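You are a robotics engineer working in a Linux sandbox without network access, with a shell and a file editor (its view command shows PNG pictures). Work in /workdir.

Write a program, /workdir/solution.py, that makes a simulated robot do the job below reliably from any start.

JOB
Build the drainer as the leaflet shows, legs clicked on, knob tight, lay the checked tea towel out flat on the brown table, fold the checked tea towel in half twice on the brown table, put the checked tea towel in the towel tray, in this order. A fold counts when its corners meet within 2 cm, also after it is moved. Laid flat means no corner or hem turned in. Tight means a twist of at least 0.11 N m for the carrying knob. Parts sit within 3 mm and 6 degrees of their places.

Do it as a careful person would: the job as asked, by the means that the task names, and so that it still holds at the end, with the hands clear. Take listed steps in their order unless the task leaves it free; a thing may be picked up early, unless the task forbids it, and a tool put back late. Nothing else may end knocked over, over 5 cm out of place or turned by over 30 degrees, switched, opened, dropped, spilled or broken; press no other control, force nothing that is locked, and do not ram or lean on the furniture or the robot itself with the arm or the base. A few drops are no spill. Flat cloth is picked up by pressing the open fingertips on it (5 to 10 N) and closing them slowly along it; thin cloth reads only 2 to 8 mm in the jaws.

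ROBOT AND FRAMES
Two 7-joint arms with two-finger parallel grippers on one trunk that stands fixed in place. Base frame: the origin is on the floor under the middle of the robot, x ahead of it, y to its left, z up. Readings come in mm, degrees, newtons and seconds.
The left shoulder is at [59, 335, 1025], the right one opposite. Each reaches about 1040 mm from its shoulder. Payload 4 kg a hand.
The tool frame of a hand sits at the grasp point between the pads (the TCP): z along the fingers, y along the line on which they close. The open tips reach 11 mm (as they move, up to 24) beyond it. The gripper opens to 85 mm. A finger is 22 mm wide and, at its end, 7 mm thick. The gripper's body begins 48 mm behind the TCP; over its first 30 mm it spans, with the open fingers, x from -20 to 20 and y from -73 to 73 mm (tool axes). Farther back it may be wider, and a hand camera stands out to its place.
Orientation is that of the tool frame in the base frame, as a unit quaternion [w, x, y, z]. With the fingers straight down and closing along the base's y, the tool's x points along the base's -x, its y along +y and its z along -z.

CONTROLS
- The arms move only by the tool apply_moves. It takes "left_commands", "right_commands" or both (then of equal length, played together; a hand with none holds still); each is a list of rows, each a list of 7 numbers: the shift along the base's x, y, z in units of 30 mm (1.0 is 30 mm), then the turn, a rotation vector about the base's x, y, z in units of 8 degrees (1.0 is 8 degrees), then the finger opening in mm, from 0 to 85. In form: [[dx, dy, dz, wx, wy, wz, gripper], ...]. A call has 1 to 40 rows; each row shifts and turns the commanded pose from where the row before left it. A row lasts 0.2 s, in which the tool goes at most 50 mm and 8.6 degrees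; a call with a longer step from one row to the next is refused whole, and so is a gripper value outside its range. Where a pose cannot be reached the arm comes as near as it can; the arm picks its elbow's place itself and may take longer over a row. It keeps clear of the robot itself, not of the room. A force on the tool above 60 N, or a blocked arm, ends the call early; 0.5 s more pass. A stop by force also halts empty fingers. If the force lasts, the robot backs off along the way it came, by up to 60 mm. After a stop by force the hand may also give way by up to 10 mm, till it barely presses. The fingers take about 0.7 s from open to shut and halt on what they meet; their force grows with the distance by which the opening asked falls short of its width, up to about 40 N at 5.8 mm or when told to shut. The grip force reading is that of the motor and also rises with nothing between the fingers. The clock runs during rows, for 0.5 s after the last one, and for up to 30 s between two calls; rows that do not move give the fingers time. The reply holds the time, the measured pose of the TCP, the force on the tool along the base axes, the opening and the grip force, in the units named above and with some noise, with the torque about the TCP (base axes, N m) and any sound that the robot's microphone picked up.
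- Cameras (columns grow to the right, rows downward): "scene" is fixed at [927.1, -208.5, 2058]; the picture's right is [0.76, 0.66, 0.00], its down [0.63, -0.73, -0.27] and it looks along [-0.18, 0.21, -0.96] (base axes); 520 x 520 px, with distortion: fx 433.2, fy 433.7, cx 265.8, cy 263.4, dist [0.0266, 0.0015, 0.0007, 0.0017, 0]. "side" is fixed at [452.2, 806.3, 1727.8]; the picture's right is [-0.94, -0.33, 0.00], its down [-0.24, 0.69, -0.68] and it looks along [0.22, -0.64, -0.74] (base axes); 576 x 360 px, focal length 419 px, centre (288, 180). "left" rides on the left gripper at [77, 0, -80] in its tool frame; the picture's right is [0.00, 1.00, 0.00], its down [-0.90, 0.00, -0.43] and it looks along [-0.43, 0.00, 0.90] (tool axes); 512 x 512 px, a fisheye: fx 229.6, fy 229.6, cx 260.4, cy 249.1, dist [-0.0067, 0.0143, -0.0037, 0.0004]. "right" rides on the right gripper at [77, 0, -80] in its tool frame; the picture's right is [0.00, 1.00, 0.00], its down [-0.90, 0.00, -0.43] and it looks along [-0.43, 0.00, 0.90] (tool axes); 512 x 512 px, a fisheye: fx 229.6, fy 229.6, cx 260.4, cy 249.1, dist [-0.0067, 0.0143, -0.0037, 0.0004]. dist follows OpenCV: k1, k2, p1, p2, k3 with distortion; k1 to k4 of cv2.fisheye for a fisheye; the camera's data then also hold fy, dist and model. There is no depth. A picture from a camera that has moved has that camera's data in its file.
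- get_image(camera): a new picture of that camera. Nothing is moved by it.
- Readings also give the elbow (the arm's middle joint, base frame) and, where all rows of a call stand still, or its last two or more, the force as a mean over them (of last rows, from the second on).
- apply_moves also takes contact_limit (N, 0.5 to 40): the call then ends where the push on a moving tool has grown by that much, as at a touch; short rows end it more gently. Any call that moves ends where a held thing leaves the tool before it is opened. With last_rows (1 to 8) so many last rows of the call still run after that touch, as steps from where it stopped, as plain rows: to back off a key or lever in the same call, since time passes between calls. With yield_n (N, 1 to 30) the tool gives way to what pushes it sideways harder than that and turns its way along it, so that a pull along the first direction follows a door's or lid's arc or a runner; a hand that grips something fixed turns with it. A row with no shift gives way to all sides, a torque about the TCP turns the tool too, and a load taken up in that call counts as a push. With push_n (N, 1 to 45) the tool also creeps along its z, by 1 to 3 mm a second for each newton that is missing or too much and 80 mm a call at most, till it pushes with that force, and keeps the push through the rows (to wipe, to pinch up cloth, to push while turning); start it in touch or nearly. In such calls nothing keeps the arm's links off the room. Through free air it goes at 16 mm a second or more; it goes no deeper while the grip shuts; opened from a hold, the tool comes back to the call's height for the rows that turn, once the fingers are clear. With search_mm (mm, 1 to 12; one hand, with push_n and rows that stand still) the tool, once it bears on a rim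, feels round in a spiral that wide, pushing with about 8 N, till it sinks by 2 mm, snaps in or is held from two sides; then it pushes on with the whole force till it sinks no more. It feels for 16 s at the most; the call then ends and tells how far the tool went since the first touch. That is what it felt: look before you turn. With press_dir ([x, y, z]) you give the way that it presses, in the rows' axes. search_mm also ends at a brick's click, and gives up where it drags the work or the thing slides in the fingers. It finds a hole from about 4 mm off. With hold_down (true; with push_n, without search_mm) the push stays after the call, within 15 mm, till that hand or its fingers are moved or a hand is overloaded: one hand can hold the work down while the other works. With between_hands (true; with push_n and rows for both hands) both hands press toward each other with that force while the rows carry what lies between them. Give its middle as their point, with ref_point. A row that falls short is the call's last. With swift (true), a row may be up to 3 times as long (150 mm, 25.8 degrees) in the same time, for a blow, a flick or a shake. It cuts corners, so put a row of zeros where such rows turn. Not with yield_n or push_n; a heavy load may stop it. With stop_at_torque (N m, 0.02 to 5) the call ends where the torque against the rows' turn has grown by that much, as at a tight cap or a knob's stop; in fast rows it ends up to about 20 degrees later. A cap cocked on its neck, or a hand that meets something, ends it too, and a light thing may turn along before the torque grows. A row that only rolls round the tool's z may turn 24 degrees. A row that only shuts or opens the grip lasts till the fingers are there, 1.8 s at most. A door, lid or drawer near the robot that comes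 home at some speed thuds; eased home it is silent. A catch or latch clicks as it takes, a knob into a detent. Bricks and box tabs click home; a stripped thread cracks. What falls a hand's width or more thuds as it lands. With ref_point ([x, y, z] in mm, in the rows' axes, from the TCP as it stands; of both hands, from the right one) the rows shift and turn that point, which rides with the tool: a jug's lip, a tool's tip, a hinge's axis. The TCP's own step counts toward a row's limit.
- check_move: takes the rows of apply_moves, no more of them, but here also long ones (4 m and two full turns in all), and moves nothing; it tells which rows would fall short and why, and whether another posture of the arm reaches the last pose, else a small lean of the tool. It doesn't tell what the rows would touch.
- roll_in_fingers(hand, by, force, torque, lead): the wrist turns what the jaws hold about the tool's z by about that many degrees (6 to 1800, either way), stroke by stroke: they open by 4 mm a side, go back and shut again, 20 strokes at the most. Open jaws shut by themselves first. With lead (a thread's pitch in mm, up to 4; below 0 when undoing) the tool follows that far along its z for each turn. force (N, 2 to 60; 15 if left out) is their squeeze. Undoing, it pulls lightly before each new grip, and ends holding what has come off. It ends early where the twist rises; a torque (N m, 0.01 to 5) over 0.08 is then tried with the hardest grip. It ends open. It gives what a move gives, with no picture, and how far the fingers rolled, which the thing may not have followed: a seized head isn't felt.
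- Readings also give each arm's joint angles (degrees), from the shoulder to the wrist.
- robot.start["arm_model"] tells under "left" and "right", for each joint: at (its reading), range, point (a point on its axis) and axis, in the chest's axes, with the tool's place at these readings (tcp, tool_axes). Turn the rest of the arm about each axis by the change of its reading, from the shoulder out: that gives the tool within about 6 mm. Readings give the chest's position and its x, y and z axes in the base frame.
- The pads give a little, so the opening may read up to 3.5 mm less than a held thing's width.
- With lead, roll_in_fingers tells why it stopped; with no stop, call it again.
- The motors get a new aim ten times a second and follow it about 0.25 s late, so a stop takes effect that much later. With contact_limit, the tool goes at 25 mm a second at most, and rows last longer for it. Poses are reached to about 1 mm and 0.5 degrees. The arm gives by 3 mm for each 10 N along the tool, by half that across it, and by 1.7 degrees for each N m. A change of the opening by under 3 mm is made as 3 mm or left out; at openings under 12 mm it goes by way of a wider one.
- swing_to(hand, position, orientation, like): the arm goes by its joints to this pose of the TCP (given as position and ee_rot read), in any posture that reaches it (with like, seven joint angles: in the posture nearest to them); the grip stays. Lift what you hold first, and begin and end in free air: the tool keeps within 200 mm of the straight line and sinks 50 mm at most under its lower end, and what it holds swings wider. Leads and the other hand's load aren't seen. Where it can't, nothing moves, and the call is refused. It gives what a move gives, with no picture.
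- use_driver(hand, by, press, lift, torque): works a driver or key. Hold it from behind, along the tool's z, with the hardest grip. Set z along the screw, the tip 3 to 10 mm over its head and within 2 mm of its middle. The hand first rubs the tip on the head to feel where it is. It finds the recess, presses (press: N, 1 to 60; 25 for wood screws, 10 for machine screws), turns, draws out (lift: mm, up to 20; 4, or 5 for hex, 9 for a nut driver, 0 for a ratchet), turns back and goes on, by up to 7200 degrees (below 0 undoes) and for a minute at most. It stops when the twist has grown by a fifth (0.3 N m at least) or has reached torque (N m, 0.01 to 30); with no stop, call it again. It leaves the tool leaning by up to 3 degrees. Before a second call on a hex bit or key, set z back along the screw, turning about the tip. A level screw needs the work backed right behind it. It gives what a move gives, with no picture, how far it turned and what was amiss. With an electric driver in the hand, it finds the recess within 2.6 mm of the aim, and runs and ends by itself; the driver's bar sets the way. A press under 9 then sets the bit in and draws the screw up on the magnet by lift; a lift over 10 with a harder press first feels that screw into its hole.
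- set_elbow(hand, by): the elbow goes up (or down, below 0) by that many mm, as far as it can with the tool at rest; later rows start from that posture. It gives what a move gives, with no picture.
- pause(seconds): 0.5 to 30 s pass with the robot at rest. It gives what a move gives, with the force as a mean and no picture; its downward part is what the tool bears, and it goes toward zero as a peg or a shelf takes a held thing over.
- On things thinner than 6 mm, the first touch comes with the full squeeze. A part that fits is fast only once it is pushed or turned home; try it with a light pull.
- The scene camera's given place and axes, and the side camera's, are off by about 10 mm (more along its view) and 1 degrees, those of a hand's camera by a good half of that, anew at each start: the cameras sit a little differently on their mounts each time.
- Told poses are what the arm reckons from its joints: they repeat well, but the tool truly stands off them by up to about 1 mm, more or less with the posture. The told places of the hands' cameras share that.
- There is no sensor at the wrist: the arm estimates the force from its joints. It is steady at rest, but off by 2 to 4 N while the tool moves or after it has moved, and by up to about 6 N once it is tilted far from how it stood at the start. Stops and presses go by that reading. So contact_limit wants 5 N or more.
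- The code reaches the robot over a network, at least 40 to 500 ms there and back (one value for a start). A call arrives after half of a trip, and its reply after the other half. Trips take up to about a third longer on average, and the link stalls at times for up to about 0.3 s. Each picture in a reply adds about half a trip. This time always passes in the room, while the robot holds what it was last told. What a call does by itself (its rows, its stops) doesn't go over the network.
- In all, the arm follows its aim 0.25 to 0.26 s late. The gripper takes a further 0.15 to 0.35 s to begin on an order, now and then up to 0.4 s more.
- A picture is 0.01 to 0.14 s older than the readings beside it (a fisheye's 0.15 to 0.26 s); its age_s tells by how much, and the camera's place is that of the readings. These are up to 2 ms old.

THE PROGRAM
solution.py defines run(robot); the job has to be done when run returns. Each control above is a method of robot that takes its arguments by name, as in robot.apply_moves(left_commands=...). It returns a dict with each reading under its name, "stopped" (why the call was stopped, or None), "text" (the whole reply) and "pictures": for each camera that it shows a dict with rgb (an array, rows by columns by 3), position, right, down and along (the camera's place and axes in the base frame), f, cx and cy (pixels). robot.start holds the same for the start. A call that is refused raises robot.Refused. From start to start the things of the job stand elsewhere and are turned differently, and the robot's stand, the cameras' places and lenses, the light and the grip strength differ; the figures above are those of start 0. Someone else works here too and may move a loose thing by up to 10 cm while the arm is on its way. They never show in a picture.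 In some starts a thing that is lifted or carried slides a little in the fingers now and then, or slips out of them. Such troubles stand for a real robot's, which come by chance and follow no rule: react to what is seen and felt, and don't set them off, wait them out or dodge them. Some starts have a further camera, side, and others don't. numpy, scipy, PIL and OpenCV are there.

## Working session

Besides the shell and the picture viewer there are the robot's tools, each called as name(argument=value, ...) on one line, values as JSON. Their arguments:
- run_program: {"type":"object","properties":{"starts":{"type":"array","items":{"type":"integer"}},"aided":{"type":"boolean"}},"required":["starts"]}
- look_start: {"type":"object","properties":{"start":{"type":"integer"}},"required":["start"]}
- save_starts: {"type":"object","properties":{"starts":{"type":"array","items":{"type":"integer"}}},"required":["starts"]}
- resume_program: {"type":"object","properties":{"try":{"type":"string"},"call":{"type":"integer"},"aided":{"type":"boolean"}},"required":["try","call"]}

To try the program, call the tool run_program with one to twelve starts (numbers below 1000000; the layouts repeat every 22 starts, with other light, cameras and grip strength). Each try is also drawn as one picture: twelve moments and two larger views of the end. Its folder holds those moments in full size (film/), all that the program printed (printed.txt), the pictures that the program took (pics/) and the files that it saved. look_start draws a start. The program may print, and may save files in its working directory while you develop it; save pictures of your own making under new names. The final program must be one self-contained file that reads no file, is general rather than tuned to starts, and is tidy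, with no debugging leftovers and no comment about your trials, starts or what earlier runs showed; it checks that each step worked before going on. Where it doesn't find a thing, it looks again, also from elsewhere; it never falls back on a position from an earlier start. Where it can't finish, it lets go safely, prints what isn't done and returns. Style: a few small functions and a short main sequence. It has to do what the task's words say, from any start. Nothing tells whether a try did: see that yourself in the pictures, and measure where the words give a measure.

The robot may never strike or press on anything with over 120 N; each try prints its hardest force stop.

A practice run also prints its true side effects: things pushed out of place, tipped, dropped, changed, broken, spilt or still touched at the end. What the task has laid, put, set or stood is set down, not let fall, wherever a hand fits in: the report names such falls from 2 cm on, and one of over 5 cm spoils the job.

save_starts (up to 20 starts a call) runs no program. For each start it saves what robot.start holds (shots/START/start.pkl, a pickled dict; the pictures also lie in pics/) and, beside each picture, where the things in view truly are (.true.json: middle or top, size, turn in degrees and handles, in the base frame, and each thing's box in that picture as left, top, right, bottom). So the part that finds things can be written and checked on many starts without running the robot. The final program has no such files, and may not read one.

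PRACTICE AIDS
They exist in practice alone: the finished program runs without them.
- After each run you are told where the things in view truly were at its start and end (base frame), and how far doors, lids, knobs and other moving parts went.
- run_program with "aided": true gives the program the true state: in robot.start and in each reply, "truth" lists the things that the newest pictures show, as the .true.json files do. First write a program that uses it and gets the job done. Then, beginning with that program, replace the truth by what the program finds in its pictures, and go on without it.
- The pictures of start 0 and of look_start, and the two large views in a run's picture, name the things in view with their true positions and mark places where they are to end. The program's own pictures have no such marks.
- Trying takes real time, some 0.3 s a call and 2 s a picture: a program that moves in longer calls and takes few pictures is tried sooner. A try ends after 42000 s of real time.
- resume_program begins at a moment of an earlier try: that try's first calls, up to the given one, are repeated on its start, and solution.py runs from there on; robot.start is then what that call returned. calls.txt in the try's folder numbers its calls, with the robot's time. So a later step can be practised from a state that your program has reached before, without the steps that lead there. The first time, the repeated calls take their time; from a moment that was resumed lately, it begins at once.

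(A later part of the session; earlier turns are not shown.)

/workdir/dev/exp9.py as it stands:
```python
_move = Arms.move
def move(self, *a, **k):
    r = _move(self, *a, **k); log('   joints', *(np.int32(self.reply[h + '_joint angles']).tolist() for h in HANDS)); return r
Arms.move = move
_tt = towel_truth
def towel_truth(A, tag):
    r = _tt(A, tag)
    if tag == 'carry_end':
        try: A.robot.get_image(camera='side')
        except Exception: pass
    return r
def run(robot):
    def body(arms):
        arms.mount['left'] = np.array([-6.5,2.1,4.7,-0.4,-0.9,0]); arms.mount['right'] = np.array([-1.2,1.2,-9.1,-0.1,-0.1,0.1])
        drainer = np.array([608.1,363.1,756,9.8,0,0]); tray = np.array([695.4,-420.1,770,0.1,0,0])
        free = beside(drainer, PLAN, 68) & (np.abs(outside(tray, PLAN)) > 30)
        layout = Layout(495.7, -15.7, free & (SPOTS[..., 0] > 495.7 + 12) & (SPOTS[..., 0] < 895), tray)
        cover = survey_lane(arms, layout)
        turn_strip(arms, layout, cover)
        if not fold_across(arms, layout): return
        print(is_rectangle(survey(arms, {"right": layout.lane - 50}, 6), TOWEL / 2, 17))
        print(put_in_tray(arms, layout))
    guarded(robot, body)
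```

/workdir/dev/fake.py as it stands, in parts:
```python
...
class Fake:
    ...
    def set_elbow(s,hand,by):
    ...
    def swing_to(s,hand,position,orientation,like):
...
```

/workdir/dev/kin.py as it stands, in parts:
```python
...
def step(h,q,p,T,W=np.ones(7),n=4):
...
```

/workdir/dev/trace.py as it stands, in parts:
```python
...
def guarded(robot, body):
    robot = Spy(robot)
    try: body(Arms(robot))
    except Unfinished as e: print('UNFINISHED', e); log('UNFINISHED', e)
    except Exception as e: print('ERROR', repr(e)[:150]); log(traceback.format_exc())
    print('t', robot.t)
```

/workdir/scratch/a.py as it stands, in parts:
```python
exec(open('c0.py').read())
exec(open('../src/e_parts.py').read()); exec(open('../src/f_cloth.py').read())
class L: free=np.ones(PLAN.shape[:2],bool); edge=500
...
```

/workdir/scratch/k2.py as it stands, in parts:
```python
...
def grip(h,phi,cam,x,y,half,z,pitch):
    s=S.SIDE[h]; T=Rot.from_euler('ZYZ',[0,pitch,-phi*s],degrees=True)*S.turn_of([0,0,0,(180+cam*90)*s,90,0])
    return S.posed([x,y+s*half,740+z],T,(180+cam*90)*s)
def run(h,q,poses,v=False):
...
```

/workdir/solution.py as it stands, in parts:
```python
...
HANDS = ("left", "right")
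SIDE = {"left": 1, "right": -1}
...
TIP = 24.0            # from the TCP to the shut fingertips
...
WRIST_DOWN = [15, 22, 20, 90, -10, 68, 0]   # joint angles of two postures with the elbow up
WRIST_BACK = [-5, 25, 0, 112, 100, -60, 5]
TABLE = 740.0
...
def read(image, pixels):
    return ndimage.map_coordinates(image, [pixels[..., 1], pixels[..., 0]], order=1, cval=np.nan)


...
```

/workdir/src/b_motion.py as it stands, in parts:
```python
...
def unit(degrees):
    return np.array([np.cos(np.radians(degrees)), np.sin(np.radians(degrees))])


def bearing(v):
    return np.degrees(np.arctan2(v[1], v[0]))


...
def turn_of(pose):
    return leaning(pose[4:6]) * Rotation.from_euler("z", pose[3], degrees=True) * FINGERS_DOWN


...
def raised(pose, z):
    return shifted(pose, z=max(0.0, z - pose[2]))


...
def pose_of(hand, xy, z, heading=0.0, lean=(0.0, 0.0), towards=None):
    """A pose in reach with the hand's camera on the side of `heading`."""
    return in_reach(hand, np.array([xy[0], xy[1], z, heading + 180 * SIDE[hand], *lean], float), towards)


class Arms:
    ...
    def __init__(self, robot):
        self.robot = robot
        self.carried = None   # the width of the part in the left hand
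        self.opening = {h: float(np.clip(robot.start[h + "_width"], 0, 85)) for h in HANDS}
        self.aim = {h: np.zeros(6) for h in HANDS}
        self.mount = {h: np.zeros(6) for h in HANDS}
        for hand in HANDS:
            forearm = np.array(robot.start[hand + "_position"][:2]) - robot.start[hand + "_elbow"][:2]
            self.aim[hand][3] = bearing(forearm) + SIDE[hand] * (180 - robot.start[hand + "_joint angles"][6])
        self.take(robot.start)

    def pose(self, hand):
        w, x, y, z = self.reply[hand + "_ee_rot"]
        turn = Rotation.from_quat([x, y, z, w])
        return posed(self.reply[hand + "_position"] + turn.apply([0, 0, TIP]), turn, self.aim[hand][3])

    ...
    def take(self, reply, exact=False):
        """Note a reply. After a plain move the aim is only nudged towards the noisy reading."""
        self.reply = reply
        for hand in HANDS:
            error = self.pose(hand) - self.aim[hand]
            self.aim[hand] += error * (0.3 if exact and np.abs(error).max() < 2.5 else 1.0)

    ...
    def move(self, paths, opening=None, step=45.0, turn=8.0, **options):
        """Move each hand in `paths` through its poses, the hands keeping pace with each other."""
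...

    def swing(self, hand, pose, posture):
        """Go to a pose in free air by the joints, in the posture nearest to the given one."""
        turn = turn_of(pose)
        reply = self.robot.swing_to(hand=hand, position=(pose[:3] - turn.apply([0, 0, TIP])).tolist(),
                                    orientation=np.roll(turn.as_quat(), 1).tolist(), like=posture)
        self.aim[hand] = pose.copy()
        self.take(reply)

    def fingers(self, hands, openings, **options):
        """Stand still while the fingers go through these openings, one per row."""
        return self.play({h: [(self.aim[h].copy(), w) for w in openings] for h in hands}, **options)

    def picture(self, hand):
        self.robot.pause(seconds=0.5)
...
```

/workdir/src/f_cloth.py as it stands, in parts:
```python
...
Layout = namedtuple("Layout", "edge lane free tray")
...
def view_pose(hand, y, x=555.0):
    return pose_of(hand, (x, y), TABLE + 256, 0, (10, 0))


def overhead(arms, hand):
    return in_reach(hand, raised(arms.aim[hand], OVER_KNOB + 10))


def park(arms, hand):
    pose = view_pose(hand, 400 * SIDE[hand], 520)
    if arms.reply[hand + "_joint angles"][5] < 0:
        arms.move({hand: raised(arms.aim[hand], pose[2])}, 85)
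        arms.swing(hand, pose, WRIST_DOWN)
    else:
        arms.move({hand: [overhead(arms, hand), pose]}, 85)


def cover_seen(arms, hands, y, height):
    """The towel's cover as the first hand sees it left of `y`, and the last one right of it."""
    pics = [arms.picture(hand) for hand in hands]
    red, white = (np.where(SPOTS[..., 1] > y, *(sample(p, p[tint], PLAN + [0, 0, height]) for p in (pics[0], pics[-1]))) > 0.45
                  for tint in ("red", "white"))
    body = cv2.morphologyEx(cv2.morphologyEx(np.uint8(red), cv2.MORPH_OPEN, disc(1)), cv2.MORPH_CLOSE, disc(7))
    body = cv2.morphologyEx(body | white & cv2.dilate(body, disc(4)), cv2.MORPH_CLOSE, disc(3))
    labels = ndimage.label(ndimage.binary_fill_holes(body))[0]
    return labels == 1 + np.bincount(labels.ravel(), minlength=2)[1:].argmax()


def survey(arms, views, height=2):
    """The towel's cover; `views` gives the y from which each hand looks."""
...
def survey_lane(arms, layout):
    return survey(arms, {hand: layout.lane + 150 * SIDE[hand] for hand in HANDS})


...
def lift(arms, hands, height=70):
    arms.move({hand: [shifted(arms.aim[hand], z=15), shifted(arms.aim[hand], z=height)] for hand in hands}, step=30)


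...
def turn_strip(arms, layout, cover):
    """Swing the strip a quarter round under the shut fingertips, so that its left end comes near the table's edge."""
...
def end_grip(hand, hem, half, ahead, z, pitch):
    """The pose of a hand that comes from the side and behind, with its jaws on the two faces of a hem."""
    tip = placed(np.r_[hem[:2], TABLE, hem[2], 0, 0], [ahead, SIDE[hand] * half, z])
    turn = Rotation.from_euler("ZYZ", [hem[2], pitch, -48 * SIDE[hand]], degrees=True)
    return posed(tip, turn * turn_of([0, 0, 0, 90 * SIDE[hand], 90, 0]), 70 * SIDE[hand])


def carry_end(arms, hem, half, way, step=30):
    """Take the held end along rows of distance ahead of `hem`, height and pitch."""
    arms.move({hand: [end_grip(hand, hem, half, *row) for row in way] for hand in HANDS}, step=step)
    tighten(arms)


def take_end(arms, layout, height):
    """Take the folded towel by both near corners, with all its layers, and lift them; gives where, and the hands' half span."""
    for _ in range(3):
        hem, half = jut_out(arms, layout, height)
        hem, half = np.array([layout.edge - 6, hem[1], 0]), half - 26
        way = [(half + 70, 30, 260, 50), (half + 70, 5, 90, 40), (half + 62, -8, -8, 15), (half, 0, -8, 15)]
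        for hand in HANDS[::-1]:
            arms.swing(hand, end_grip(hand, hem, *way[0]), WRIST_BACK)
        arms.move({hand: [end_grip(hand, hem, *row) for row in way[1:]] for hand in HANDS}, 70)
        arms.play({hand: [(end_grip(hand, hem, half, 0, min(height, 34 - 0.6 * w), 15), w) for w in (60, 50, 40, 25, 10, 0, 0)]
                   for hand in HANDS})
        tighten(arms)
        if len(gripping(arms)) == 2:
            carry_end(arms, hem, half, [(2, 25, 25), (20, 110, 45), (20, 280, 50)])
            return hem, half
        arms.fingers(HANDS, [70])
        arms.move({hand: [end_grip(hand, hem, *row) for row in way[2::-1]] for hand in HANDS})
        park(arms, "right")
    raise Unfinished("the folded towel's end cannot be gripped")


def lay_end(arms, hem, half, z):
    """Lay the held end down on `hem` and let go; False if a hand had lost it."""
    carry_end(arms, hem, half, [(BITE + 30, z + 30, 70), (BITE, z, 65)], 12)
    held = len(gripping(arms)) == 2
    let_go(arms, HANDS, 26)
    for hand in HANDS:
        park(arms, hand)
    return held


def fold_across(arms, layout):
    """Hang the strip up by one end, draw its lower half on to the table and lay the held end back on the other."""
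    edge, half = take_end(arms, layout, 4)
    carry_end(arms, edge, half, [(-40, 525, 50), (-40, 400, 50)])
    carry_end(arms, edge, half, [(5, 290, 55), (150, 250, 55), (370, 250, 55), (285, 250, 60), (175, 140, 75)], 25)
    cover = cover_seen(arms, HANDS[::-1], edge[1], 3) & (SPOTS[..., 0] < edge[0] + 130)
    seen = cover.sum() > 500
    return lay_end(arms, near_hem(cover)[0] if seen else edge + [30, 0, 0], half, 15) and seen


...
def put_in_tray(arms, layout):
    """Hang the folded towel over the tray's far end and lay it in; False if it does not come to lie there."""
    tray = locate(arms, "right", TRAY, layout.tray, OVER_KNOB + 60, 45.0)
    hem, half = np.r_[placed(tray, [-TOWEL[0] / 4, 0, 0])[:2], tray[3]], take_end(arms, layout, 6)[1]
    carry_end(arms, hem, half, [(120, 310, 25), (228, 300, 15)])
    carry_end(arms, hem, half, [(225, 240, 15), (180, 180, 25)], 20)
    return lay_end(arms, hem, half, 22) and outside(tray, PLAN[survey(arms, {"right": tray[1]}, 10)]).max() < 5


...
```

```bash
cd /workdir && python3 - <<'P'
p='src/b_motion.py'; s=open(p).read()
a=s.index("    def swing"); b=s.index("    def fingers")
s=s[:a]+'''    def swing(self, hand, pose, posture):
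        """Go to a pose in free air: by the joints, to the posture nearest to the given one, or else straight."""
        turn = turn_of(pose)
        try:
            reply = self.robot.swing_to(hand=hand, position=(pose[:3] - turn.apply([0, 0, TIP])).tolist(),
                                        orientation=np.roll(turn.as_quat(), 1).tolist(), like=posture)
        except self.robot.Refused:
            self.move({hand: pose})
        else:
            self.aim[hand] = pose.copy()
            self.take(reply)

'''+s[b:]
open(p,'w').write(s)
p='src/f_cloth.py'; s=open(p).read()
a=s.index("def park"); b=s.index("def cover_seen")
s=s[:a]+'''def park_pose(hand):
    return view_pose(hand, 400 * SIDE[hand], 520)


def park(arms, hand):
    arms.move({hand: [overhead(arms, hand), park_pose(hand)]}, 85)


'''+s[b:]
s=s.replace('''def carry_end(''','''def change_posture(arms, layout, posture):
    """Swing both wrists between the posture for upright work and that for holding an end."""
    ready = {hand: end_grip(hand, (layout.edge, layout.lane - 40, 0), 135, 35, 260, 50) for hand in HANDS}
    parked = {hand: park_pose(hand) for hand in HANDS}
    starts, ends = (parked, ready) if posture is WRIST_BACK else (ready, parked)
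    arms.move({hand: [raised(arms.aim[hand], TABLE + 220), starts[hand]] for hand in HANDS}, 70)
    for hand in HANDS:
        arms.swing(hand, ends[hand], posture)


def carry_end(''')
s=s.replace('''        way = [(half + 70, 30, 260, 50), (half + 70, 5, 90, 40), (half + 62, -8, -8, 15), (half, 0, -8, 15)]
        for hand in HANDS[::-1]:
            arms.swing(hand, end_grip(hand, hem, *way[0]), WRIST_BACK)
        arms.move({hand: [end_grip(hand, hem, *row) for row in way[1:]] for hand in HANDS}, 70)
''','''        way = [(half + 66, 15, 90, 40), (half + 60, -6, -8, 15), (half, 0, -8, 15)]
        change_posture(arms, layout, WRIST_BACK)
        arms.move({hand: [end_grip(hand, hem, *row) for row in way] for hand in HANDS})
''')
s=s.replace('''for row in way[2::-1]] for hand in HANDS})
        park(arms, "right")''','''for row in way[::-1]] for hand in HANDS})
        change_posture(arms, layout, WRIST_DOWN)''')
s=s.replace("def lay_end(arms, hem,","def lay_end(arms, layout, hem,").replace('''    for hand in HANDS:
        park(arms, hand)
    return held''','''    change_posture(arms, layout, WRIST_DOWN)
    return held''').replace("lay_end(arms, near_hem","lay_end(arms, layout, near_hem").replace("lay_end(arms, hem, half, 22)","lay_end(arms, layout, hem, half, 22)")
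open(p,'w').write(s)
P
sh mk.sh dev/trace.py dev/clear.py dev/ctrace.py dev/exp9.py
cat > scratch/mc.py <<'P'
import sys; sys.path[:0]=['/workdir','/workdir/dev']
import solution as S, fake, numpy as np
def rect(c,size,h):
    d=S.SPOTS-c; return (np.abs(d@S.unit(h))<size[0]/2)&(np.abs(d@S.unit(h+90))<size[1]/2)
S.towel_truth=lambda *a:None; S.survey=S._survey
for seed in range(int(sys.argv[1]),int(sys.argv[2])):
    r=np.random.default_rng(seed); U=r.uniform; lane=U(-25,3); Y=lane-40+U(-15,15); Y2=Y+U(-15,15); xb=U(505,545); tray=np.array([695+U(-15,15),-420+U(-15,15),770,U(-2,2),0,0])
    seq=[rect((625,lane),(186,512),U(-3,3)),rect((770,Y),(512,186),U(-5,5)),rect((734,Y),(512,186),0),rect((xb+256,Y2),(512,186),U(-5,5)),rect((xb+129,Y2),(258,186),2),rect((xb+129,Y2),(258,186),2),rect((606,Y2),(258,186),0),rect(tray[:2],(258,186),0)]
    S.cover_seen=lambda *a: seq.pop(0); S.locate=lambda *a:tray
    q=dict(left=np.array((51,28,44,81,-18,68,-7.)),right=np.array((50,27,46,84,-19,67,-2.)))
    F=fake.Fake(0,q,len(sys.argv)>3)
    for h in q: F.set_elbow(h,U(-40,60))
    F.start.update({k:v for k,v in F.st.items() if k!='pictures'})
    print('seed',seed,int(lane),int(Y),int(Y2),int(xb))
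    def body(arms):
        layout=S.Layout(495.2,lane,None,tray); c=S.survey_lane(arms,layout); S.turn_strip(arms,layout,c); S.fold_across(arms,layout); S.survey(arms,{'right':lane-50},6); S.put_in_tray(arms,layout)
    S.guarded(F,body)
P
cd scratch; python3 mc.py 0 1 v; python3 mc.py 1 12 | cut -c1-260
```

```text
1395 solution.py
elbow left [ 26  24   4  79   2  65 -23] [ 217  257 1408]
elbow right [ 62  36  73  84 -37  74  12] [ 188 -108 1358]
seed 0 -7 -54 -67 505
#1 l [550,142,1019] q[25,24,4,81,2,65,-22] e[217,259,1408] r [550,-157,1019] q[62,37,73,84,-37,75,11] e[188,-104,1356] 
#2 l [617,174,790] q[6,48,-14,84,13,40,50] e[372,301,1305] r [624,-173,791] q[46,58,58,92,-66,54,8] e[312,-72,1241] 
#3 l [617,174,768] q[6,50,-13,85,13,38,50] e[382,298,1293] r [624,-173,769] q[46,60,57,92,-68,52,10] e[320,-70,1230] 
#4 l [580,-42,770] q[44,49,13,93,-27,14,-28] e[291,107,1297] r [919,-52,769] q[29,79,46,39,-70,34,78] e[425,-132,1095] {'ARMS': -157}
#5 l [580,-42,840] q[48,42,18,92,-24,23,-31] e[255,119,1332] r [919,-52,839] q[29,74,49,38,-67,40,74] e[416,-133,1132] {'ARMS': -150}
#6 l [515,399,1019] q[12,16,29,95,-12,61,20] e[179,309,1427] {'ARMS': -123}
#7 r [550,-57,1019] q[68,45,76,74,-44,82,1] e[182,-52,1317] 
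#8 r [576,-55,780] q[55,65,61,75,-57,71,8] e[283,-15,1194] 
#9 r [576,-55,758] q[55,67,60,76,-59,69,9] e[287,-12,1182] 
#10 r [531,-56,758] q[61,64,61,86,-59,65,12] e[252,0,1201] 
#11 r [531,-56,828] q[62,58,65,84,-54,72,9] e[236,-13,1238] 
#12 r [550,-57,1019] q[67,44,76,74,-43,81,1] e[182,-54,1318] 
#13 l [515,400,1019] q[12,16,29,95,-12,61,20] e[179,309,1427] r [515,-399,1019] q[40,29,77,95,-36,71,43] e[227,-200,1388] 
swing left [ -1  19   0 123  88 -48   4] [ 197  338 1422] off line 160 sink 1
swing right [-12  20   5 121 100 -60   4] [ 203 -367 1418] off line 160 sink 13
#14 l [473,29,736] q[9,89,-7,129,38,-106,108] e[475,263,1030] r [473,-137,736] q[-16,89,-5,130,61,-94,117] e[462,-452,1026] {'left lim4': 140}
#15 l [473,29,748] q[9,87,-7,131,37,-106,108] e[475,264,1042] r [473,-137,748] q[-16,88,-5,132,61,-94,117] e[462,-453,1038] 
#16 l [498,29,1032] q[-20,20,-42,123,79,-25,5] e[192,387,1420] r [498,-137,1032] q[-22,15,-19,124,97,-47,0] e[162,-379,1430] 
#17 l [438,29,1152] q[-28,-3,-40,118,106,-43,-36] e[27,320,1444] r [438,-137,1152] q[-26,-4,-15,119,111,-62,-27] e[25,-319,1444] 
#18 l [660,29,895] q[-2,50,-17,82,126,-42,-51] e[381,348,1296] r [660,-137,895] q[-8,48,-7,83,123,-54,-42] e[371,-381,1303] 
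#19 l [510,-2,769] q[6,55,-15,121,44,-40,40] e[406,298,1261] r [523,-169,769] q[-25,57,-21,114,100,-35,16] e[377,-489,1250] 
#20 l [510,-2,769] q[6,55,-15,121,44,-40,40] e[406,298,1261] r [523,-169,769] q[-25,57,-21,114,100,-35,16] e[377,-489,1250] 
#21 l [510,-2,839] q[2,45,-20,122,49,-32,31] e[359,323,1320] r [523,-169,839] q[-25,47,-20,115,107,-39,3] e[335,-465,1312] 
#22 l [519,105,1012] q[-40,29,-53,122,95,-24,3] e[208,466,1394] r [519,-200,1012] q[-33,22,-20,120,104,-50,1] e[188,-421,1414] {'left fast': 26}
swing left [ 6 15 21 94 -9 61 17] [ 175  322 1429] off line 137 sink 51
swing right [ 6 15 21 94 -9 61 17] [ 175 -322 1429] off line 162 sink 1
#23 r [550,-57,1019] q[40,29,15,72,-2,69,-27] e[223,-197,1389] 
#24 l [515,400,1019] q[6,15,21,94,-9,61,17] e[175,322,1429] 
#25 r [550,-57,1019] q[40,29,15,72,-2,69,-27] e[223,-197,1389] 
#26 r [568,-69,781] q[32,51,9,78,-9,51,-17] e[340,-159,1288] 
#27 r [568,-69,759] q[32,53,9,78,-10,48,-17] e[348,-155,1276] 
#28 r [531,-72,759] q[34,49,9,87,-10,44,-20] e[328,-152,1296] 
#29 r [531,-72,829] q[35,43,11,84,-9,52,-21] e[300,-168,1330] 
#30 r [550,-57,1019] q[40,29,14,72,-2,69,-27] e[223,-197,1389] 
#31 l [515,400,1019] q[6,15,21,94,-9,61,17] e[175,322,1429] r [515,-399,1019] q[6,15,21,94,-9,61,17] e[175,-323,1429] 
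swing left [ -1  19   0 123  88 -48   4] [ 197  338 1422] off line 161 sink 0
swing right [-12  20   5 121 100 -60   4] [ 203 -367 1418] off line 174 sink 0
#32 l [473,15,736] q[12,88,-7,129,34,-107,106] e[471,240,1034] r [473,-151,736] q[-19,89,-4,130,63,-92,117] e[455,-473,1029] {'left lim4': 140, 'left lim6': 112}
#33 l [473,15,750] q[12,86,-8,130,34,-106,106] e[470,241,1048] r [473,-151,750] q[-19,87,-5,132,63,-92,117] e[455,-473,1043] 
#34 l [498,15,1032] q[-20,22,-45,122,75,-21,8] e[201,390,1416] r [498,-151,1032] q[-23,15,-16,124,98,-49,0] e[161,-379,1430] 
#35 l [788,-323,1044] q[34,65,-12,44,38,-10,53] e[376,115,1200] r [789,-490,1044] q[-40,62,-9,50,105,-78,10] e[341,-574,1219] 
#36 l [741,-323,926] q[38,67,-6,56,25,-17,54] e[368,93,1186] r [742,-491,926] q[-41,65,-6,61,108,-76,15] e[342,-586,1200] 
#37 l [585,-324,776] q[29,72,-32,67,32,0,41] e[411,139,1155] r [587,-492,776] q[-38,65,6,73,124,-78,-5] e[357,-571,1199] 
#38 l [585,-324,776] q[29,72,-32,67,32,0,41] e[411,139,1155] r [587,-492,776] q[-38,65,6,73,124,-78,-5] e[357,-571,1199] 
#39 l [585,-324,846] q[28,66,-35,67,31,5,40] e[400,154,1198] r [587,-492,846] q[-37,58,7,74,125,-82,-9] e[339,-554,1244] 
#40 l [519,105,1012] q[-51,48,-81,122,47,4,57] e[245,580,1307] r [519,-200,1012] q[-20,20,-4,121,101,-56,3] e[197,-387,1418] 
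swing left [ 6 15 21 94 -9 61 17] [ 175  322 1429] off line 161 sink 156
swing right [ 6 15 21 94 -9 61 17] [ 175 -322 1429] off line 169 sink 0
#41 r [550,-407,1019] q[4,20,21,88,-11,63,18] e[209,-323,1418] 
t 132.60000000000002
seed 1 -10 -37 -47 542
#14 l [473,45,736] q[6,89,-7,130,41,-105,110] e[478,290,1027] r [473,-121,736] q[-12,90,-6,131,58,-96,117] e[469,-428,1023] {'left lim4': 140}
#16 l [498,45,1032] q[-20,19,-37,123,82,-29,3] e[183,383,1423] r [498,-121,1032] q[-23,16,-22,125,95,-43,0] e[163,-380,1429] {'right lim4': 139}
#19 l [561,55,769] q[-23,67,-44,107,98,-11,12] e[413,491,1186] r [548,-111,769] q[-17,58,-23,117,69,-31,32] e[398,-442,1248] {'left LOW': -957}
#20 l [561,55,769] q[-23,67,-44,107,98,-11,12] e[413,491,1186] r [548,-111,769] q[-17,58,-23,117,69,-31,32] e[398,-442,1248] {'left LOW': -957}
#32 l [473,35,736] q[8,89,-7,129,39,-106,109] e[476,273,1029] r [473,-131,736] q[-15,90,-5,130,60,-94,117] e[465,-444,1025] {'left lim4': 140}
t 133.40000000000003
seed 2 -17 -63 -54 508
#4 l [580,-52,770] q[46,50,13,92,-26,14,-30] e[288,100,1293] r [919,-63,769] q[26,77,37,40,-62,31,78] e[430,-149,1110] {'ARMS': -166}
#5 l [580,-52,840] q[49,43,19,90,-24,24,-33] e[253,113,1328] r [919,-63,839] q[27,72,40,39,-59,37,74] e[420,-149,1147] {'ARMS': -157}
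#6 l [515,399,1019] q[12,16,29,95,-12,61,20] e[179,310,1427] {'ARMS': -129}
#14 l [473,19,736] q[12,88,-7,129,35,-107,106] e[472,245,1033] r [473,-147,736] q[-18,89,-5,130,63,-92,117] e[457,-468,1028] {'left lim4': 140, 'left lim6': 112}
#22 l [519,95,1012] q[-50,58,-90,122,88,16,18] e[278,608,1253] r [519,-210,1012] q[-34,22,-20,120,106,-51,1] e[187,-426,1414] {'left ELBOW y': 609}
swing left [ 6 15 21 94 -9 61 17] [ 175  322 1429] off line 192 sink 187
#32 l [473,29,736] q[9,89,-7,129,38,-106,108] e[475,262,1030] r [473,-137,736] q[-16,89,-5,130,61,-94,117] e[462,-453,1026] {'left lim4': 140}
t 132.60000000000002
seed 3 -22 -70 -61 528
#14 l [473,13,736] q[13,88,-7,129,34,-107,105] e[469,235,1035] r [473,-153,736] q[-19,89,-4,130,64,-92,117] e[454,-477,1029] {'left lim4': 139, 'left lim6': 112}
#19 l [545,39,769] q[-30,80,-63,110,110,9,8] e[412,547,1100] r [534,-128,769] q[-17,56,-18,119,73,-36,31] e[393,-438,1257] {'left LOW': -957}
#20 l [545,39,769] q[-30,80,-63,110,110,9,8] e[412,547,1100] r [534,-128,769] q[-17,56,-18,119,73,-36,31] e[393,-438,1257] {'left LOW': -957}
#32 l [473,21,736] q[11,89,-7,129,36,-107,107] e[472,248,1033] r [473,-145,736] q[-18,89,-5,130,62,-93,117] e[458,-466,1027] {'left lim4': 140, 'left lim6': 112}
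t 133.20000000000002
seed 4 1 -38 -23 508
#6 l [515,399,1019] q[12,16,30,95,-12,61,20] e[179,308,1427] {'ARMS': -166}
#14 l [473,45,736] q[5,89,-7,130,41,-105,110] e[479,292,1027] r [473,-121,736] q[-12,90,-5,131,58,-96,117] e[469,-427,1023] {'left lim4': 140}
#16 l [498,45,1032] q[-21,19,-38,123,82,-28,3] e[184,385,1423] r [498,-121,1032] q[-22,16,-22,125,95,-44,0] e[163,-379,1429] {'right lim4': 139}
#22 l [519,114,1012] q[-8,19,-6,123,89,-47,4] e[197,354,1421] r [519,-191,1012] q[-38,23,-28,120,105,-46,0] e[185,-436,1412] {'left MISS': 32, 'left fast': 57}
#32 l [473,59,736] q[2,90,-7,130,45,-104,112] e[480,316,1024] r [473,-107,736] q[-9,90,-6,131,55,-98,116] e[474,-405,1022] {'left lim4': 139}
#34 l [498,59,1032] q[-20,18,-34,124,85,-32,2] e[177,382,1425] r [498,-107,1032] q[-22,16,-25,125,93,-41,0] e[165,-380,1429] {'right lim4': 139}
t 133.0
seed 5 -2 -33 -32 516
#6 l [515,399,1019] q[12,16,30,95,-12,61,20] e[179,309,1427] {'ARMS': -139}
#14 l [473,49,736] q[5,89,-7,130,42,-105,111] e[479,298,1026] r [473,-117,736] q[-11,90,-6,131,57,-96,117] e[470,-421,1023] {'left lim4': 140}
#16 l [498,49,1032] q[-20,18,-37,124,83,-29,3] e[182,383,1424] r [498,-117,1032] q[-22,16,-23,125,94,-43,0] e[163,-380,1429] {'right lim4': 139}
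#22 l [519,110,1012] q[-52,56,-89,122,79,14,28] e[261,614,1260] r [519,-195,1012] q[-35,22,-25,120,104,-48,1] e[186,-429,1413] {'left MISS': 6, 'left fast': 27, 'left ELBOW y': 615}
#32 l [473,51,736] q[4,89,-7,130,43,-105,111] e[479,302,1026] r [473,-115,736] q[-11,90,-6,131,57,-97,117] e[471,-418,1023] {'left lim4': 140}
#34 l [498,51,1032] q[-20,18,-36,124,83,-30,2] e[181,383,1424] r [498,-115,1032] q[-22,16,-24,125,94,-42,0] e[163,-380,1429] {'right lim4': 139}
t 133.0
seed 6 -9 -54 -58 519
#14 l [473,29,736] q[9,89,-7,129,38,-106,108] e[475,263,1030] r [473,-137,736] q[-16,89,-5,130,61,-94,117] e[462,-453,1026] {'left lim4': 140}
#32 l [473,25,736] q[10,89,-7,129,37,-106,107] e[474,256,1031] r [473,-141,736] q[-17,89,-5,130,61,-93,117] e[460,-459,1027] {'left lim4': 140, 'left lim6': 111}
t 132.8
seed 7 -7 -35 -27 514
#6 l [515,399,1019] q[32,21,59,95,-24,65,32] e[199,251,1413] {'ARMS': -143}
#14 l [473,47,736] q[5,89,-7,130,42,-105,110] e[479,294,1026] r [473,-119,736] q[-12,90,-6,131,57,-96,117] e[469,-425,1023] {'left lim4': 140}
#16 l [498,47,1032] q[-20,19,-37,124,83,-29,3] e[182,383,1423] r [498,-119,1032] q[-23,16,-23,125,94,-43,0] e[163,-380,1429] {'right lim4': 139}
#22 l [519,105,1012] q[-41,30,-55,122,95,-22,2] e[210,475,1390] r [519,-200,1012] q[-40,23,-29,120,106,-46,0] e[183,-442,1410] {'left MISS': 5, 'left fast': 33}
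#32 l [473,55,736] q[3,89,-7,130,44,-104,111] e[480,308,1025] r [473,-111,736] q[-10,90,-6,131,56,-97,116] e[472,-412,1022] {'left lim4': 139}
#34 l [498,55,1032] q[-20,18,-35,124,84,-31,2] e[179,381,1425] r [498,-111,1032] q[-23,16,-25,125,93,-41,0] e[164,-381,1429] {'right lim4': 139}
t 132.8
seed 8 -15 -41 -46 536
#5 l [580,-50,840] q[64,49,46,91,-58,35,-7] e[206,42,1294] r [919,-61,839] q[25,71,33,39,-50,35,71] e[423,-162,1154] {'ARMS': -169}
#6 l [515,399,1019] q[33,22,61,95,-26,65,34] e[202,245,1411] {'ARMS': -138}
#14 l [473,41,736] q[7,89,-7,130,40,-105,109] e[478,283,1028] r [473,-125,736] q[-13,90,-5,130,59,-95,117] e[467,-435,1024] {'left lim4': 140}
#32 l [473,37,736] q[8,89,-7,130,39,-106,109] e[477,276,1029] r [473,-129,736] q[-14,90,-5,130,59,-95,117] e[465,-441,1024] {'left lim4': 140}
t 133.4
seed 9 0 -47 -43 536
#4 l [580,-35,770] q[50,50,22,94,-49,17,-8] e[273,84,1292] r [919,-46,769] q[29,79,43,38,-66,33,75] e[425,-134,1096] {'ARMS': -163}
#5 l [580,-35,840] q[55,44,31,93,-44,27,-15] e[233,88,1322] r [919,-46,839] q[29,74,46,37,-63,39,72] e[417,-136,1133] {'ARMS': -157}
#6 l [515,399,1019] q[25,18,47,95,-19,63,27] e[189,277,1421] {'ARMS': -128}
#14 l [473,35,736] q[8,89,-7,129,39,-106,109] e[477,274,1029] r [473,-131,736] q[-14,90,-5,130,60,-95,117] e[465,-443,1025] {'left lim4': 140}
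#19 l [548,41,769] q[-33,87,-71,111,116,20,6] e[406,567,1050] r [546,-125,769] q[-20,58,-24,114,83,-30,24] e[392,-462,1245] {'left MISS': 6, 'left fast': 26}
#22 l [519,112,1012] q[-52,58,-91,122,80,16,27] e[265,622,1247] r [519,-193,1012] q[-35,22,-25,120,104,-48,1] e[187,-428,1413] {'left ELBOW y': 622}
swing left [ 6 15 21 94 -9 61 17] [ 175  322 1429] off line 194 sink 190
#32 l [473,39,736] q[7,89,-7,130,40,-105,110] e[478,281,1028] r [473,-127,736] q[-14,90,-5,130,59,-95,117] e[466,-437,1024] {'left lim4': 140}
t 133.0
seed 10 1 -47 -37 510
#6 l [515,399,1019] q[12,16,30,95,-12,61,20] e[179,308,1427] {'ARMS': -149}
#14 l [473,35,736] q[8,89,-7,129,39,-106,109] e[477,275,1029] r [473,-131,736] q[-14,90,-5,130,60,-95,117] e[465,-443,1025] {'left lim4': 140}
#22 l [519,114,1012] q[-53,59,-91,122,79,16,28] e[263,623,1246] r [519,-191,1012] q[-33,22,-22,121,103,-49,1] e[188,-421,1414] {'left fast': 29, 'left ELBOW y': 624}
swing left [ 6 15 21 94 -9 61 17] [ 175  322 1429] off line 195 sink 190
#32 l [473,45,736] q[5,89,-7,130,41,-105,110] e[479,292,1027] r [473,-121,736] q[-12,90,-5,131,58,-96,117] e[469,-427,1023] {'left lim4': 140}
#34 l [498,45,1032] q[-21,19,-38,123,82,-28,3] e[184,385,1423] r [498,-121,1032] q[-22,16,-22,125,95,-44,0] e[163,-379,1429] {'right lim4': 139}
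t 133.4
seed 11 -21 -61 -58 506
#14 l [473,21,736] q[11,89,-7,129,36,-107,107] e[472,248,1032] r [473,-145,736] q[-18,89,-5,130,62,-93,117] e[458,-465,1027] {'left lim4': 140, 'left lim6': 112}
#19 l [516,20,769] q[-31,93,-76,118,129,32,-6] e[413,558,1006] r [520,-147,769] q[-23,57,-21,117,87,-33,25] e[383,-474,1251] {'left MISS': 47, 'left fast': 31}
#22 l [519,91,1012] q[-48,63,-95,122,92,24,16] e[297,618,1218] r [519,-214,1012] q[-35,22,-20,120,106,-51,1] e[187,-428,1413] {'left ELBOW y': 619}
swing left [ 6 15 21 94 -9 61 17] [ 175  322 1429] off line 208 sink 203
#32 l [473,25,736] q[10,89,-7,129,37,-106,107] e[474,255,1031] r [473,-141,736] q[-17,89,-5,130,61,-93,117] e[460,-460,1026] {'left lim4': 140, 'left lim6': 111}
t 132.40000000000003
```

```bash
cd /workdir && cat > scratch/k4.py <<'P'
from k2 import *
import fake
def top(h,q):
    F=fake.Fake.__new__(fake.Fake); F.q={h:np.array(q)}; F.st={}; F.verbose=False; F.set_elbow(h,300); return F.q[h]
def trial(h,phi,dy,lp,Ay,seed,v=False,lift=False):
    U=np.random.default_rng(seed).uniform; s=S.SIDE[h]; lane=U(-25,3); y=lane+dy+U(-15,15); y2=y+U(-15,15); xb=U(505,545); ty=-420+U(-15,15); tx=U(-15,15)
    g=lambda x,half,z,pitch,y=y: grip(h,phi,-1,x,y,half,z,pitch)
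    park=S.view_pose(h,400*s,520); b=S.bearing([620,(Ay-335)*s]); A=S.pose_of(h,(680,Ay*s),1010,b,80*S.unit(b))
    q=np.array([6,15,21,94,-9,61,17.]); R=S.turn_of(park); q=kin.step(h,q+[U(-20,25),0,U(-20,35),0,0,0,0],park[:3]-R.apply([0,0,24]),R.as_matrix(),n=8)
    take=lambda y:[g(530,135,260,50,y),g(504,131,90,40,y),g(483,125,-8,15,y),g(489,65,-8,15,y),g(489,65,4,15,y),g(491,65,25,25,y),g(509,65,110,45,y),g(509,65,280,50,y)]
    P=[[park,A],[A]+take(y),[take(y)[-1],g(449,65,525,50),g(449,65,400,50),g(494,65,290,55),g(859,65,250,55),g(774,65,250,60),g(664,65,140,lp)],
       [g(664,65,140,lp),g(xb+47,65,45,(lp+65)/2,y2),g(xb+17,65,15,65,y2),g(xb+17,65,85,65,y2)],[g(xb+17,65,85,65,y2),g(560,110,220,55),A,park],[park,A],[A]+take(y2),
       [take(y2)[-1],g(687+tx,65,310,25,ty),g(795+tx,65,300,15,ty),g(792+tx,65,240,15,ty),g(747+tx,65,180,25,ty),g(614+tx,65,52,70,ty),g(584+tx,65,22,65,ty),g(584+tx,65,92,65,ty)],
       [g(584+tx,65,92,65,ty),g(600+tx,65,220,55,ty),A,park]]
    W=[]
    for i,p in enumerate(P):
        if lift and i in (1,3,6): q=top(h,q)
        w,q=run(h,q,p,v); W.append((w['miss'],w['fast'],w['ey'],-w['m'],abs(q[4])))
    return np.array(W)
if __name__=='__main__':
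  for phi,dy,lp,Ay in eval(sys.argv[1]):
    for h in S.HANDS:
        W=np.max([trial(h,phi,dy,lp,Ay,k,lift=len(sys.argv)>2) for k in range(12)],0).astype(int)
        print(phi,dy,lp,Ay,h[0],' | '.join('%d f%d e%d m%d q%d'%(a,b,c,-d,e) for a,b,c,d,e in W))
P
cd scratch; time python3 k4.py "[(48,-40,75,335),(48,-40,60,260),(48,0,75,260),(54,-40,75,260),(54,-15,65,260)]"
```

```text
48 -40 75 335 l 42 f70 e565 m3 q171 | 150 f24 e590 m0 q111 | 0 f8 e517 m0 q119 | 0 f7 e540 m1 q125 | 122 f98 e606 m0 q141 | 108 f105 e583 m2 q172 | 153 f30 e614 m0 q113 | 0 f10 e512 m4 q135 | 0 f25 e498 m7 q57
48 -40 75 335 r 40 f70 e565 m3 q171 | 133 f130 e722 m0 q32 | 0 f8 e609 m10 q24 | 0 f7 e620 m23 q25 | 121 f70 e644 m7 q140 | 31 f71 e628 m3 q171 | 395 f207 e727 m0 q97 | 76 f8 e729 m0 q93 | 14 f24 e724 m0 q138
48 -40 60 260 l 145 f114 e552 m0 q174 | 150 f41 e588 m0 q111 | 0 f13 e575 m0 q127 | 0 f11 e563 m2 q125 | 0 f18 e650 m0 q135 | 5 f25 e649 m8 q164 | 153 f15 e658 m0 q113 | 2 f19 e547 m4 q135 | 0 f28 e635 m1 q76
48 -40 60 260 r 149 f116 e552 m0 q174 | 203 f41 e721 m0 q100 | 2 f8 e653 m0 q130 | 34 f7 e639 m0 q123 | 21 f32 e673 m0 q139 | 87 f54 e651 m8 q164 | 197 f15 e718 m0 q100 | 86 f7 e728 m0 q94 | 748 f157 e739 m0 q137
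48 0 75 260 l 145 f114 e552 m0 q174 | 167 f22 e648 m0 q106 | 0 f9 e565 m0 q137 | 18 f10 e571 m0 q122 | 1 f25 e650 m0 q138 | 100 f58 e648 m8 q164 | 171 f13 e683 m0 q107 | 0 f13 e598 m2 q132 | 0 f22 e651 m8 q71
48 0 75 260 r 149 f116 e552 m0 q174 | 172 f84 e686 m0 q104 | 25 f27 e569 m0 q137 | 19 f10 e577 m0 q123 | 6 f34 e650 m0 q139 | 111 f57 e648 m8 q164 | 178 f14 e693 m0 q105 | 85 f7 e728 m0 q94 | 748 f157 e738 m0 q139
54 -40 75 260 l 145 f114 e552 m0 q174 | 164 f20 e637 m0 q111 | 0 f9 e567 m0 q127 | 6 f23 e582 m0 q125 | 4 f31 e627 m0 q139 | 71 f52 e568 m8 q161 | 168 f12 e648 m0 q113 | 0 f7 e551 m3 q137 | 0 f28 e507 m8 q51
54 -40 75 260 r 149 f116 e552 m0 q174 | 444 f237 e731 m0 q112 | 83 f111 e642 m0 q140 | 40 f40 e644 m0 q129 | 152 f75 e667 m0 q139 | 87 f53 e651 m1 q173 | 324 f43 e730 m0 q107 | 583 f131 e731 m0 q152 | 717 f149 e739 m0 q135
54 -15 65 260 l 145 f114 e552 m0 q174 | 176 f25 e669 m0 q108 | 0 f9 e590 m0 q121 | 19 f28 e595 m0 q121 | 3 f31 e644 m0 q139 | 66 f51 e566 m8 q162 | 180 f19 e684 m0 q110 | 0 f13 e604 m2 q136 | 0 f26 e652 m8 q67
54 -15 65 260 r 149 f116 e552 m0 q174 | 196 f47 e719 m0 q103 | 7 f9 e644 m0 q124 | 47 f11 e624 m0 q116 | 29 f30 e668 m0 q139 | 236 f92 e549 m7 q162 | 325 f88 e716 m0 q103 | 580 f130 e730 m0 q99 | 1141 f204 e738 m0 q173
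real	0m31.191s
user	0m31.264s
sys	0m0.048s
```

```bash
cd /workdir && cat > scratch/k5.py <<'P'
from k2 import *
import fake
def mk(h,q):
    F=fake.Fake.__new__(fake.Fake); F.q={h:np.array(q)}; F.st={'time':0}; F.verbose=False; return F
def top(h,q): F=mk(h,q); F.set_elbow(h,300); return F.q[h]
def swing(h,q,pose,like):
    R=S.turn_of(pose); p=pose[:3]-R.apply([0,0,24]); F=mk(h,q); 
    import io,contextlib
    with contextlib.redirect_stdout(io.StringIO()): F.swing_to(h,p,np.roll(R.as_quat(),1),np.array(like))
    q1=F.q[h]; path=np.array([kin.fk(h,q+(q1-q)*t)[0] for t in np.linspace(0,1,21)]); u=(p-path[0])/np.linalg.norm(p-path[0])
    t=np.clip((path-path[0])@u,0,np.linalg.norm(p-path[0]))
    return q1,np.linalg.norm(path-path[0]-t[:,None]*u,axis=1).max(),min(path[0,2],p[2])-path[:,2].min()
def trial(h,phi,dy,lp,lift,seed,v=False):
    U=np.random.default_rng(seed).uniform; s=S.SIDE[h]; lane=U(-25,3); y=lane+dy+U(-15,15); y2=y+U(-15,15); xb=U(505,545); ty=-420+U(-15,15); tx=U(-15,15)
    g=lambda x,half,z,pitch,y=y: grip(h,phi,-1,x,y,half,z,pitch)
    park=S.view_pose(h,400*s,520); ready=g(530,135,260,50,lane+dy)
    q=np.array([6,15,21,94,-9,61,17.]); R=S.turn_of(park); q=kin.step(h,q+[U(-20,25),0,U(-20,35),0,0,0,0],park[:3]-R.apply([0,0,24]),R.as_matrix(),n=8)
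    take=lambda y:[ready,g(504,131,90,40,y),g(483,125,-8,15,y),g(489,65,-8,15,y),g(489,65,4,15,y),g(491,65,25,25,y),g(509,65,110,45,y),g(509,65,280,50,y)]
    look,mid,end,up=g(664,65,140,lp),g(xb+60,65,58,(lp+65)/2,y2),g(xb+17,65,15,65,y2),g(xb+17,65,85,65,y2); tend=g(584+tx,65,92,65,ty)
    P=['in',take(y),[take(y)[-1],g(449,65,525,50),g(449,65,400,50),g(494,65,290,55),g(859,65,250,55),g(774,65,250,60),look],'top',[look,mid],'top',[mid,end,up],'top',[up,S.raised(up,960),ready],'top','out',
       'in',take(y2),[take(y2)[-1],g(687+tx,65,310,25,ty),g(795+tx,65,300,15,ty),g(792+tx,65,240,15,ty),g(747+tx,65,180,25,ty),g(614+tx,65,52,70,ty),g(584+tx,65,22,65,ty),tend],'top',[tend,S.raised(tend,960),ready],'top','out']
    W=[]; k=0
    for p in P:
        if isinstance(p,str):
            if p=='top': q=top(h,q) if lift[k]=='1' else q; k+=1
            else: q,a,b=swing(h,q,*((ready,S.WRIST_BACK) if p=='in' else (park,S.WRIST_DOWN))); W.append((-1,a,b,0))
        else: w,q=run(h,q,p,v); W.append((w['miss'],w['fast'],w['ey'],-w['m']))
    return np.array(W)
if __name__=='__main__':
  for a in eval(sys.argv[1]):
    for h in S.HANDS:
        W=np.max([trial(h,*a,k) for k in range(14)],0).astype(int)
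        print(*a,h[0],' | '.join('%d f%d e%d m%d'%(a,b,c,-d) if a>=0 else 'SW %d/%d'%(b,c) for a,b,c,d in W))
P
cd scratch; time python3 k5.py "[(48,-40,75,'000000'),(48,-40,75,'111111'),(48,-40,75,'010101'),(48,-10,75,'000000'),(54,-40,75,'000000'),(54,-15,75,'000000'),(54,-15,60,'000000'),(54,-15,75,'010101')]"
```

```text
48 -40 75 000000 l SW 162/4 | 0 f12 e389 m4 | 0 f10 e399 m21 | 0 f11 e467 m36 | 241 f71 e672 m7 | 0 f10 e631 m18 | SW 282/240 | SW 162/1 | 0 f12 e391 m5 | 0 f8 e383 m21 | 0 f5 e592 m22 | SW 166/161
48 -40 75 000000 r SW 197/0 | 0 f11 e522 m5 | 0 f8 e396 m21 | 0 f8 e448 m35 | 0 f16 e501 m24 | 0 f8 e498 m24 | SW 182/12 | SW 199/0 | 0 f11 e517 m5 | 0 f6 e609 m20 | 0 f5 e574 m23 | SW 192/0
48 -40 75 111111 l SW 162/4 | 0 f12 e389 m4 | 0 f10 e399 m21 | 0 f8 e340 m36 | 0 f9 e310 m23 | 0 f7 e336 m20 | SW 163/0 | SW 162/1 | 0 f12 e391 m5 | 0 f8 e383 m21 | 13 f21 e279 m0 | SW 122/78
48 -40 75 111111 r SW 197/0 | 0 f11 e522 m5 | 0 f8 e396 m21 | 0 f7 e394 m35 | 0 f9 e388 m23 | 0 f6 e375 m23 | SW 197/0 | SW 199/0 | 0 f11 e517 m5 | 0 f6 e609 m20 | 0 f5 e575 m23 | SW 196/0
48 -40 75 010101 l SW 162/4 | 0 f12 e389 m4 | 0 f10 e399 m21 | 0 f11 e467 m36 | 0 f9 e309 m24 | 0 f7 e342 m21 | SW 162/0 | SW 162/1 | 0 f12 e391 m5 | 0 f8 e383 m21 | 0 f5 e592 m22 | SW 88/78
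48 -40 75 010101 r SW 197/0 | 0 f11 e522 m5 | 0 f8 e396 m21 | 0 f8 e448 m35 | 0 f9 e387 m23 | 0 f6 e380 m23 | SW 197/0 | SW 199/0 | 0 f11 e517 m5 | 0 f6 e609 m20 | 0 f5 e574 m23 | SW 196/0
48 -10 75 000000 l SW 166/2 | 0 f11 e408 m5 | 0 f8 e395 m21 | 0 f11 e462 m36 | 216 f66 e675 m16 | 7 f14 e656 m21 | SW 257/235 | SW 166/0 | 0 f11 e424 m5 | 0 f8 e386 m20 | 0 f5 e627 m22 | SW 180/176
48 -10 75 000000 r SW 181/1 | 0 f10 e478 m5 | 0 f8 e394 m21 | 0 f9 e451 m35 | 2 f25 e537 m24 | 81 f35 e678 m23 | SW 228/216 | SW 183/0 | 0 f10 e472 m5 | 0 f6 e617 m20 | 0 f5 e582 m22 | SW 174/3
54 -40 75 000000 l SW 177/3 | 0 f9 e397 m10 | 0 f9 e380 m22 | 0 f10 e423 m38 | 0 f14 e451 m26 | 0 f7 e478 m23 | SW 159/60 | SW 177/1 | 0 f9 e412 m10 | 291 f93 e371 m22 | 0 f7 e651 m21 | SW 232/225
54 -40 75 000000 r SW 212/2 | 0 f10 e542 m11 | 0 f9 e398 m22 | 0 f7 e439 m38 | 0 f10 e474 m26 | 0 f5 e452 m26 | SW 202/4 | SW 214/0 | 0 f10 e538 m10 | 0 f8 e606 m22 | 0 f5 e582 m16 | SW 209/1
54 -15 75 000000 l SW 181/3 | 0 f10 e438 m10 | 0 f9 e384 m21 | 0 f9 e427 m38 | 0 f12 e458 m26 | 0 f7 e459 m23 | SW 165/34 | SW 180/0 | 0 f10 e452 m10 | 73 f89 e375 m6 | 1 f8 e673 m24 | SW 251/237
54 -15 75 000000 r SW 199/2 | 0 f10 e511 m10 | 0 f9 e393 m21 | 0 f7 e434 m37 | 0 f11 e469 m26 | 0 f6 e451 m25 | SW 187/8 | SW 201/0 | 0 f10 e507 m10 | 0 f8 e609 m21 | 0 f5 e585 m17 | SW 195/1
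54 -15 60 000000 l SW 181/3 | 0 f10 e438 m10 | 0 f9 e402 m21 | 0 f6 e447 m33 | 0 f4 e455 m26 | 0 f7 e457 m23 | SW 165/31 | SW 180/0 | 0 f10 e452 m10 | 73 f89 e375 m6 | 1 f8 e673 m24 | SW 251/237
54 -15 60 000000 r SW 199/2 | 0 f10 e511 m10 | 0 f9 e413 m21 | 0 f5 e452 m33 | 0 f4 e466 m26 | 0 f6 e448 m25 | SW 188/8 | SW 201/0 | 0 f10 e507 m10 | 0 f8 e609 m21 | 0 f5 e585 m17 | SW 195/1
54 -15 75 010101 l SW 181/3 | 0 f10 e438 m10 | 0 f9 e384 m21 | 0 f9 e427 m38 | 0 f8 e347 m25 | 0 f6 e362 m22 | SW 180/0 | SW 180/0 | 0 f10 e452 m10 | 73 f89 e375 m6 | 1 f8 e673 m24 | SW 180/86
54 -15 75 010101 r SW 199/2 | 0 f10 e511 m10 | 0 f9 e393 m21 | 0 f7 e434 m37 | 0 f8 e382 m25 | 0 f5 e387 m24 | SW 199/0 | SW 201/0 | 0 f10 e507 m10 | 0 f8 e609 m21 | 0 f5 e585 m17 | SW 199/0
real	1m5.363s
user	1m5.196s
sys	0m0.067s
```

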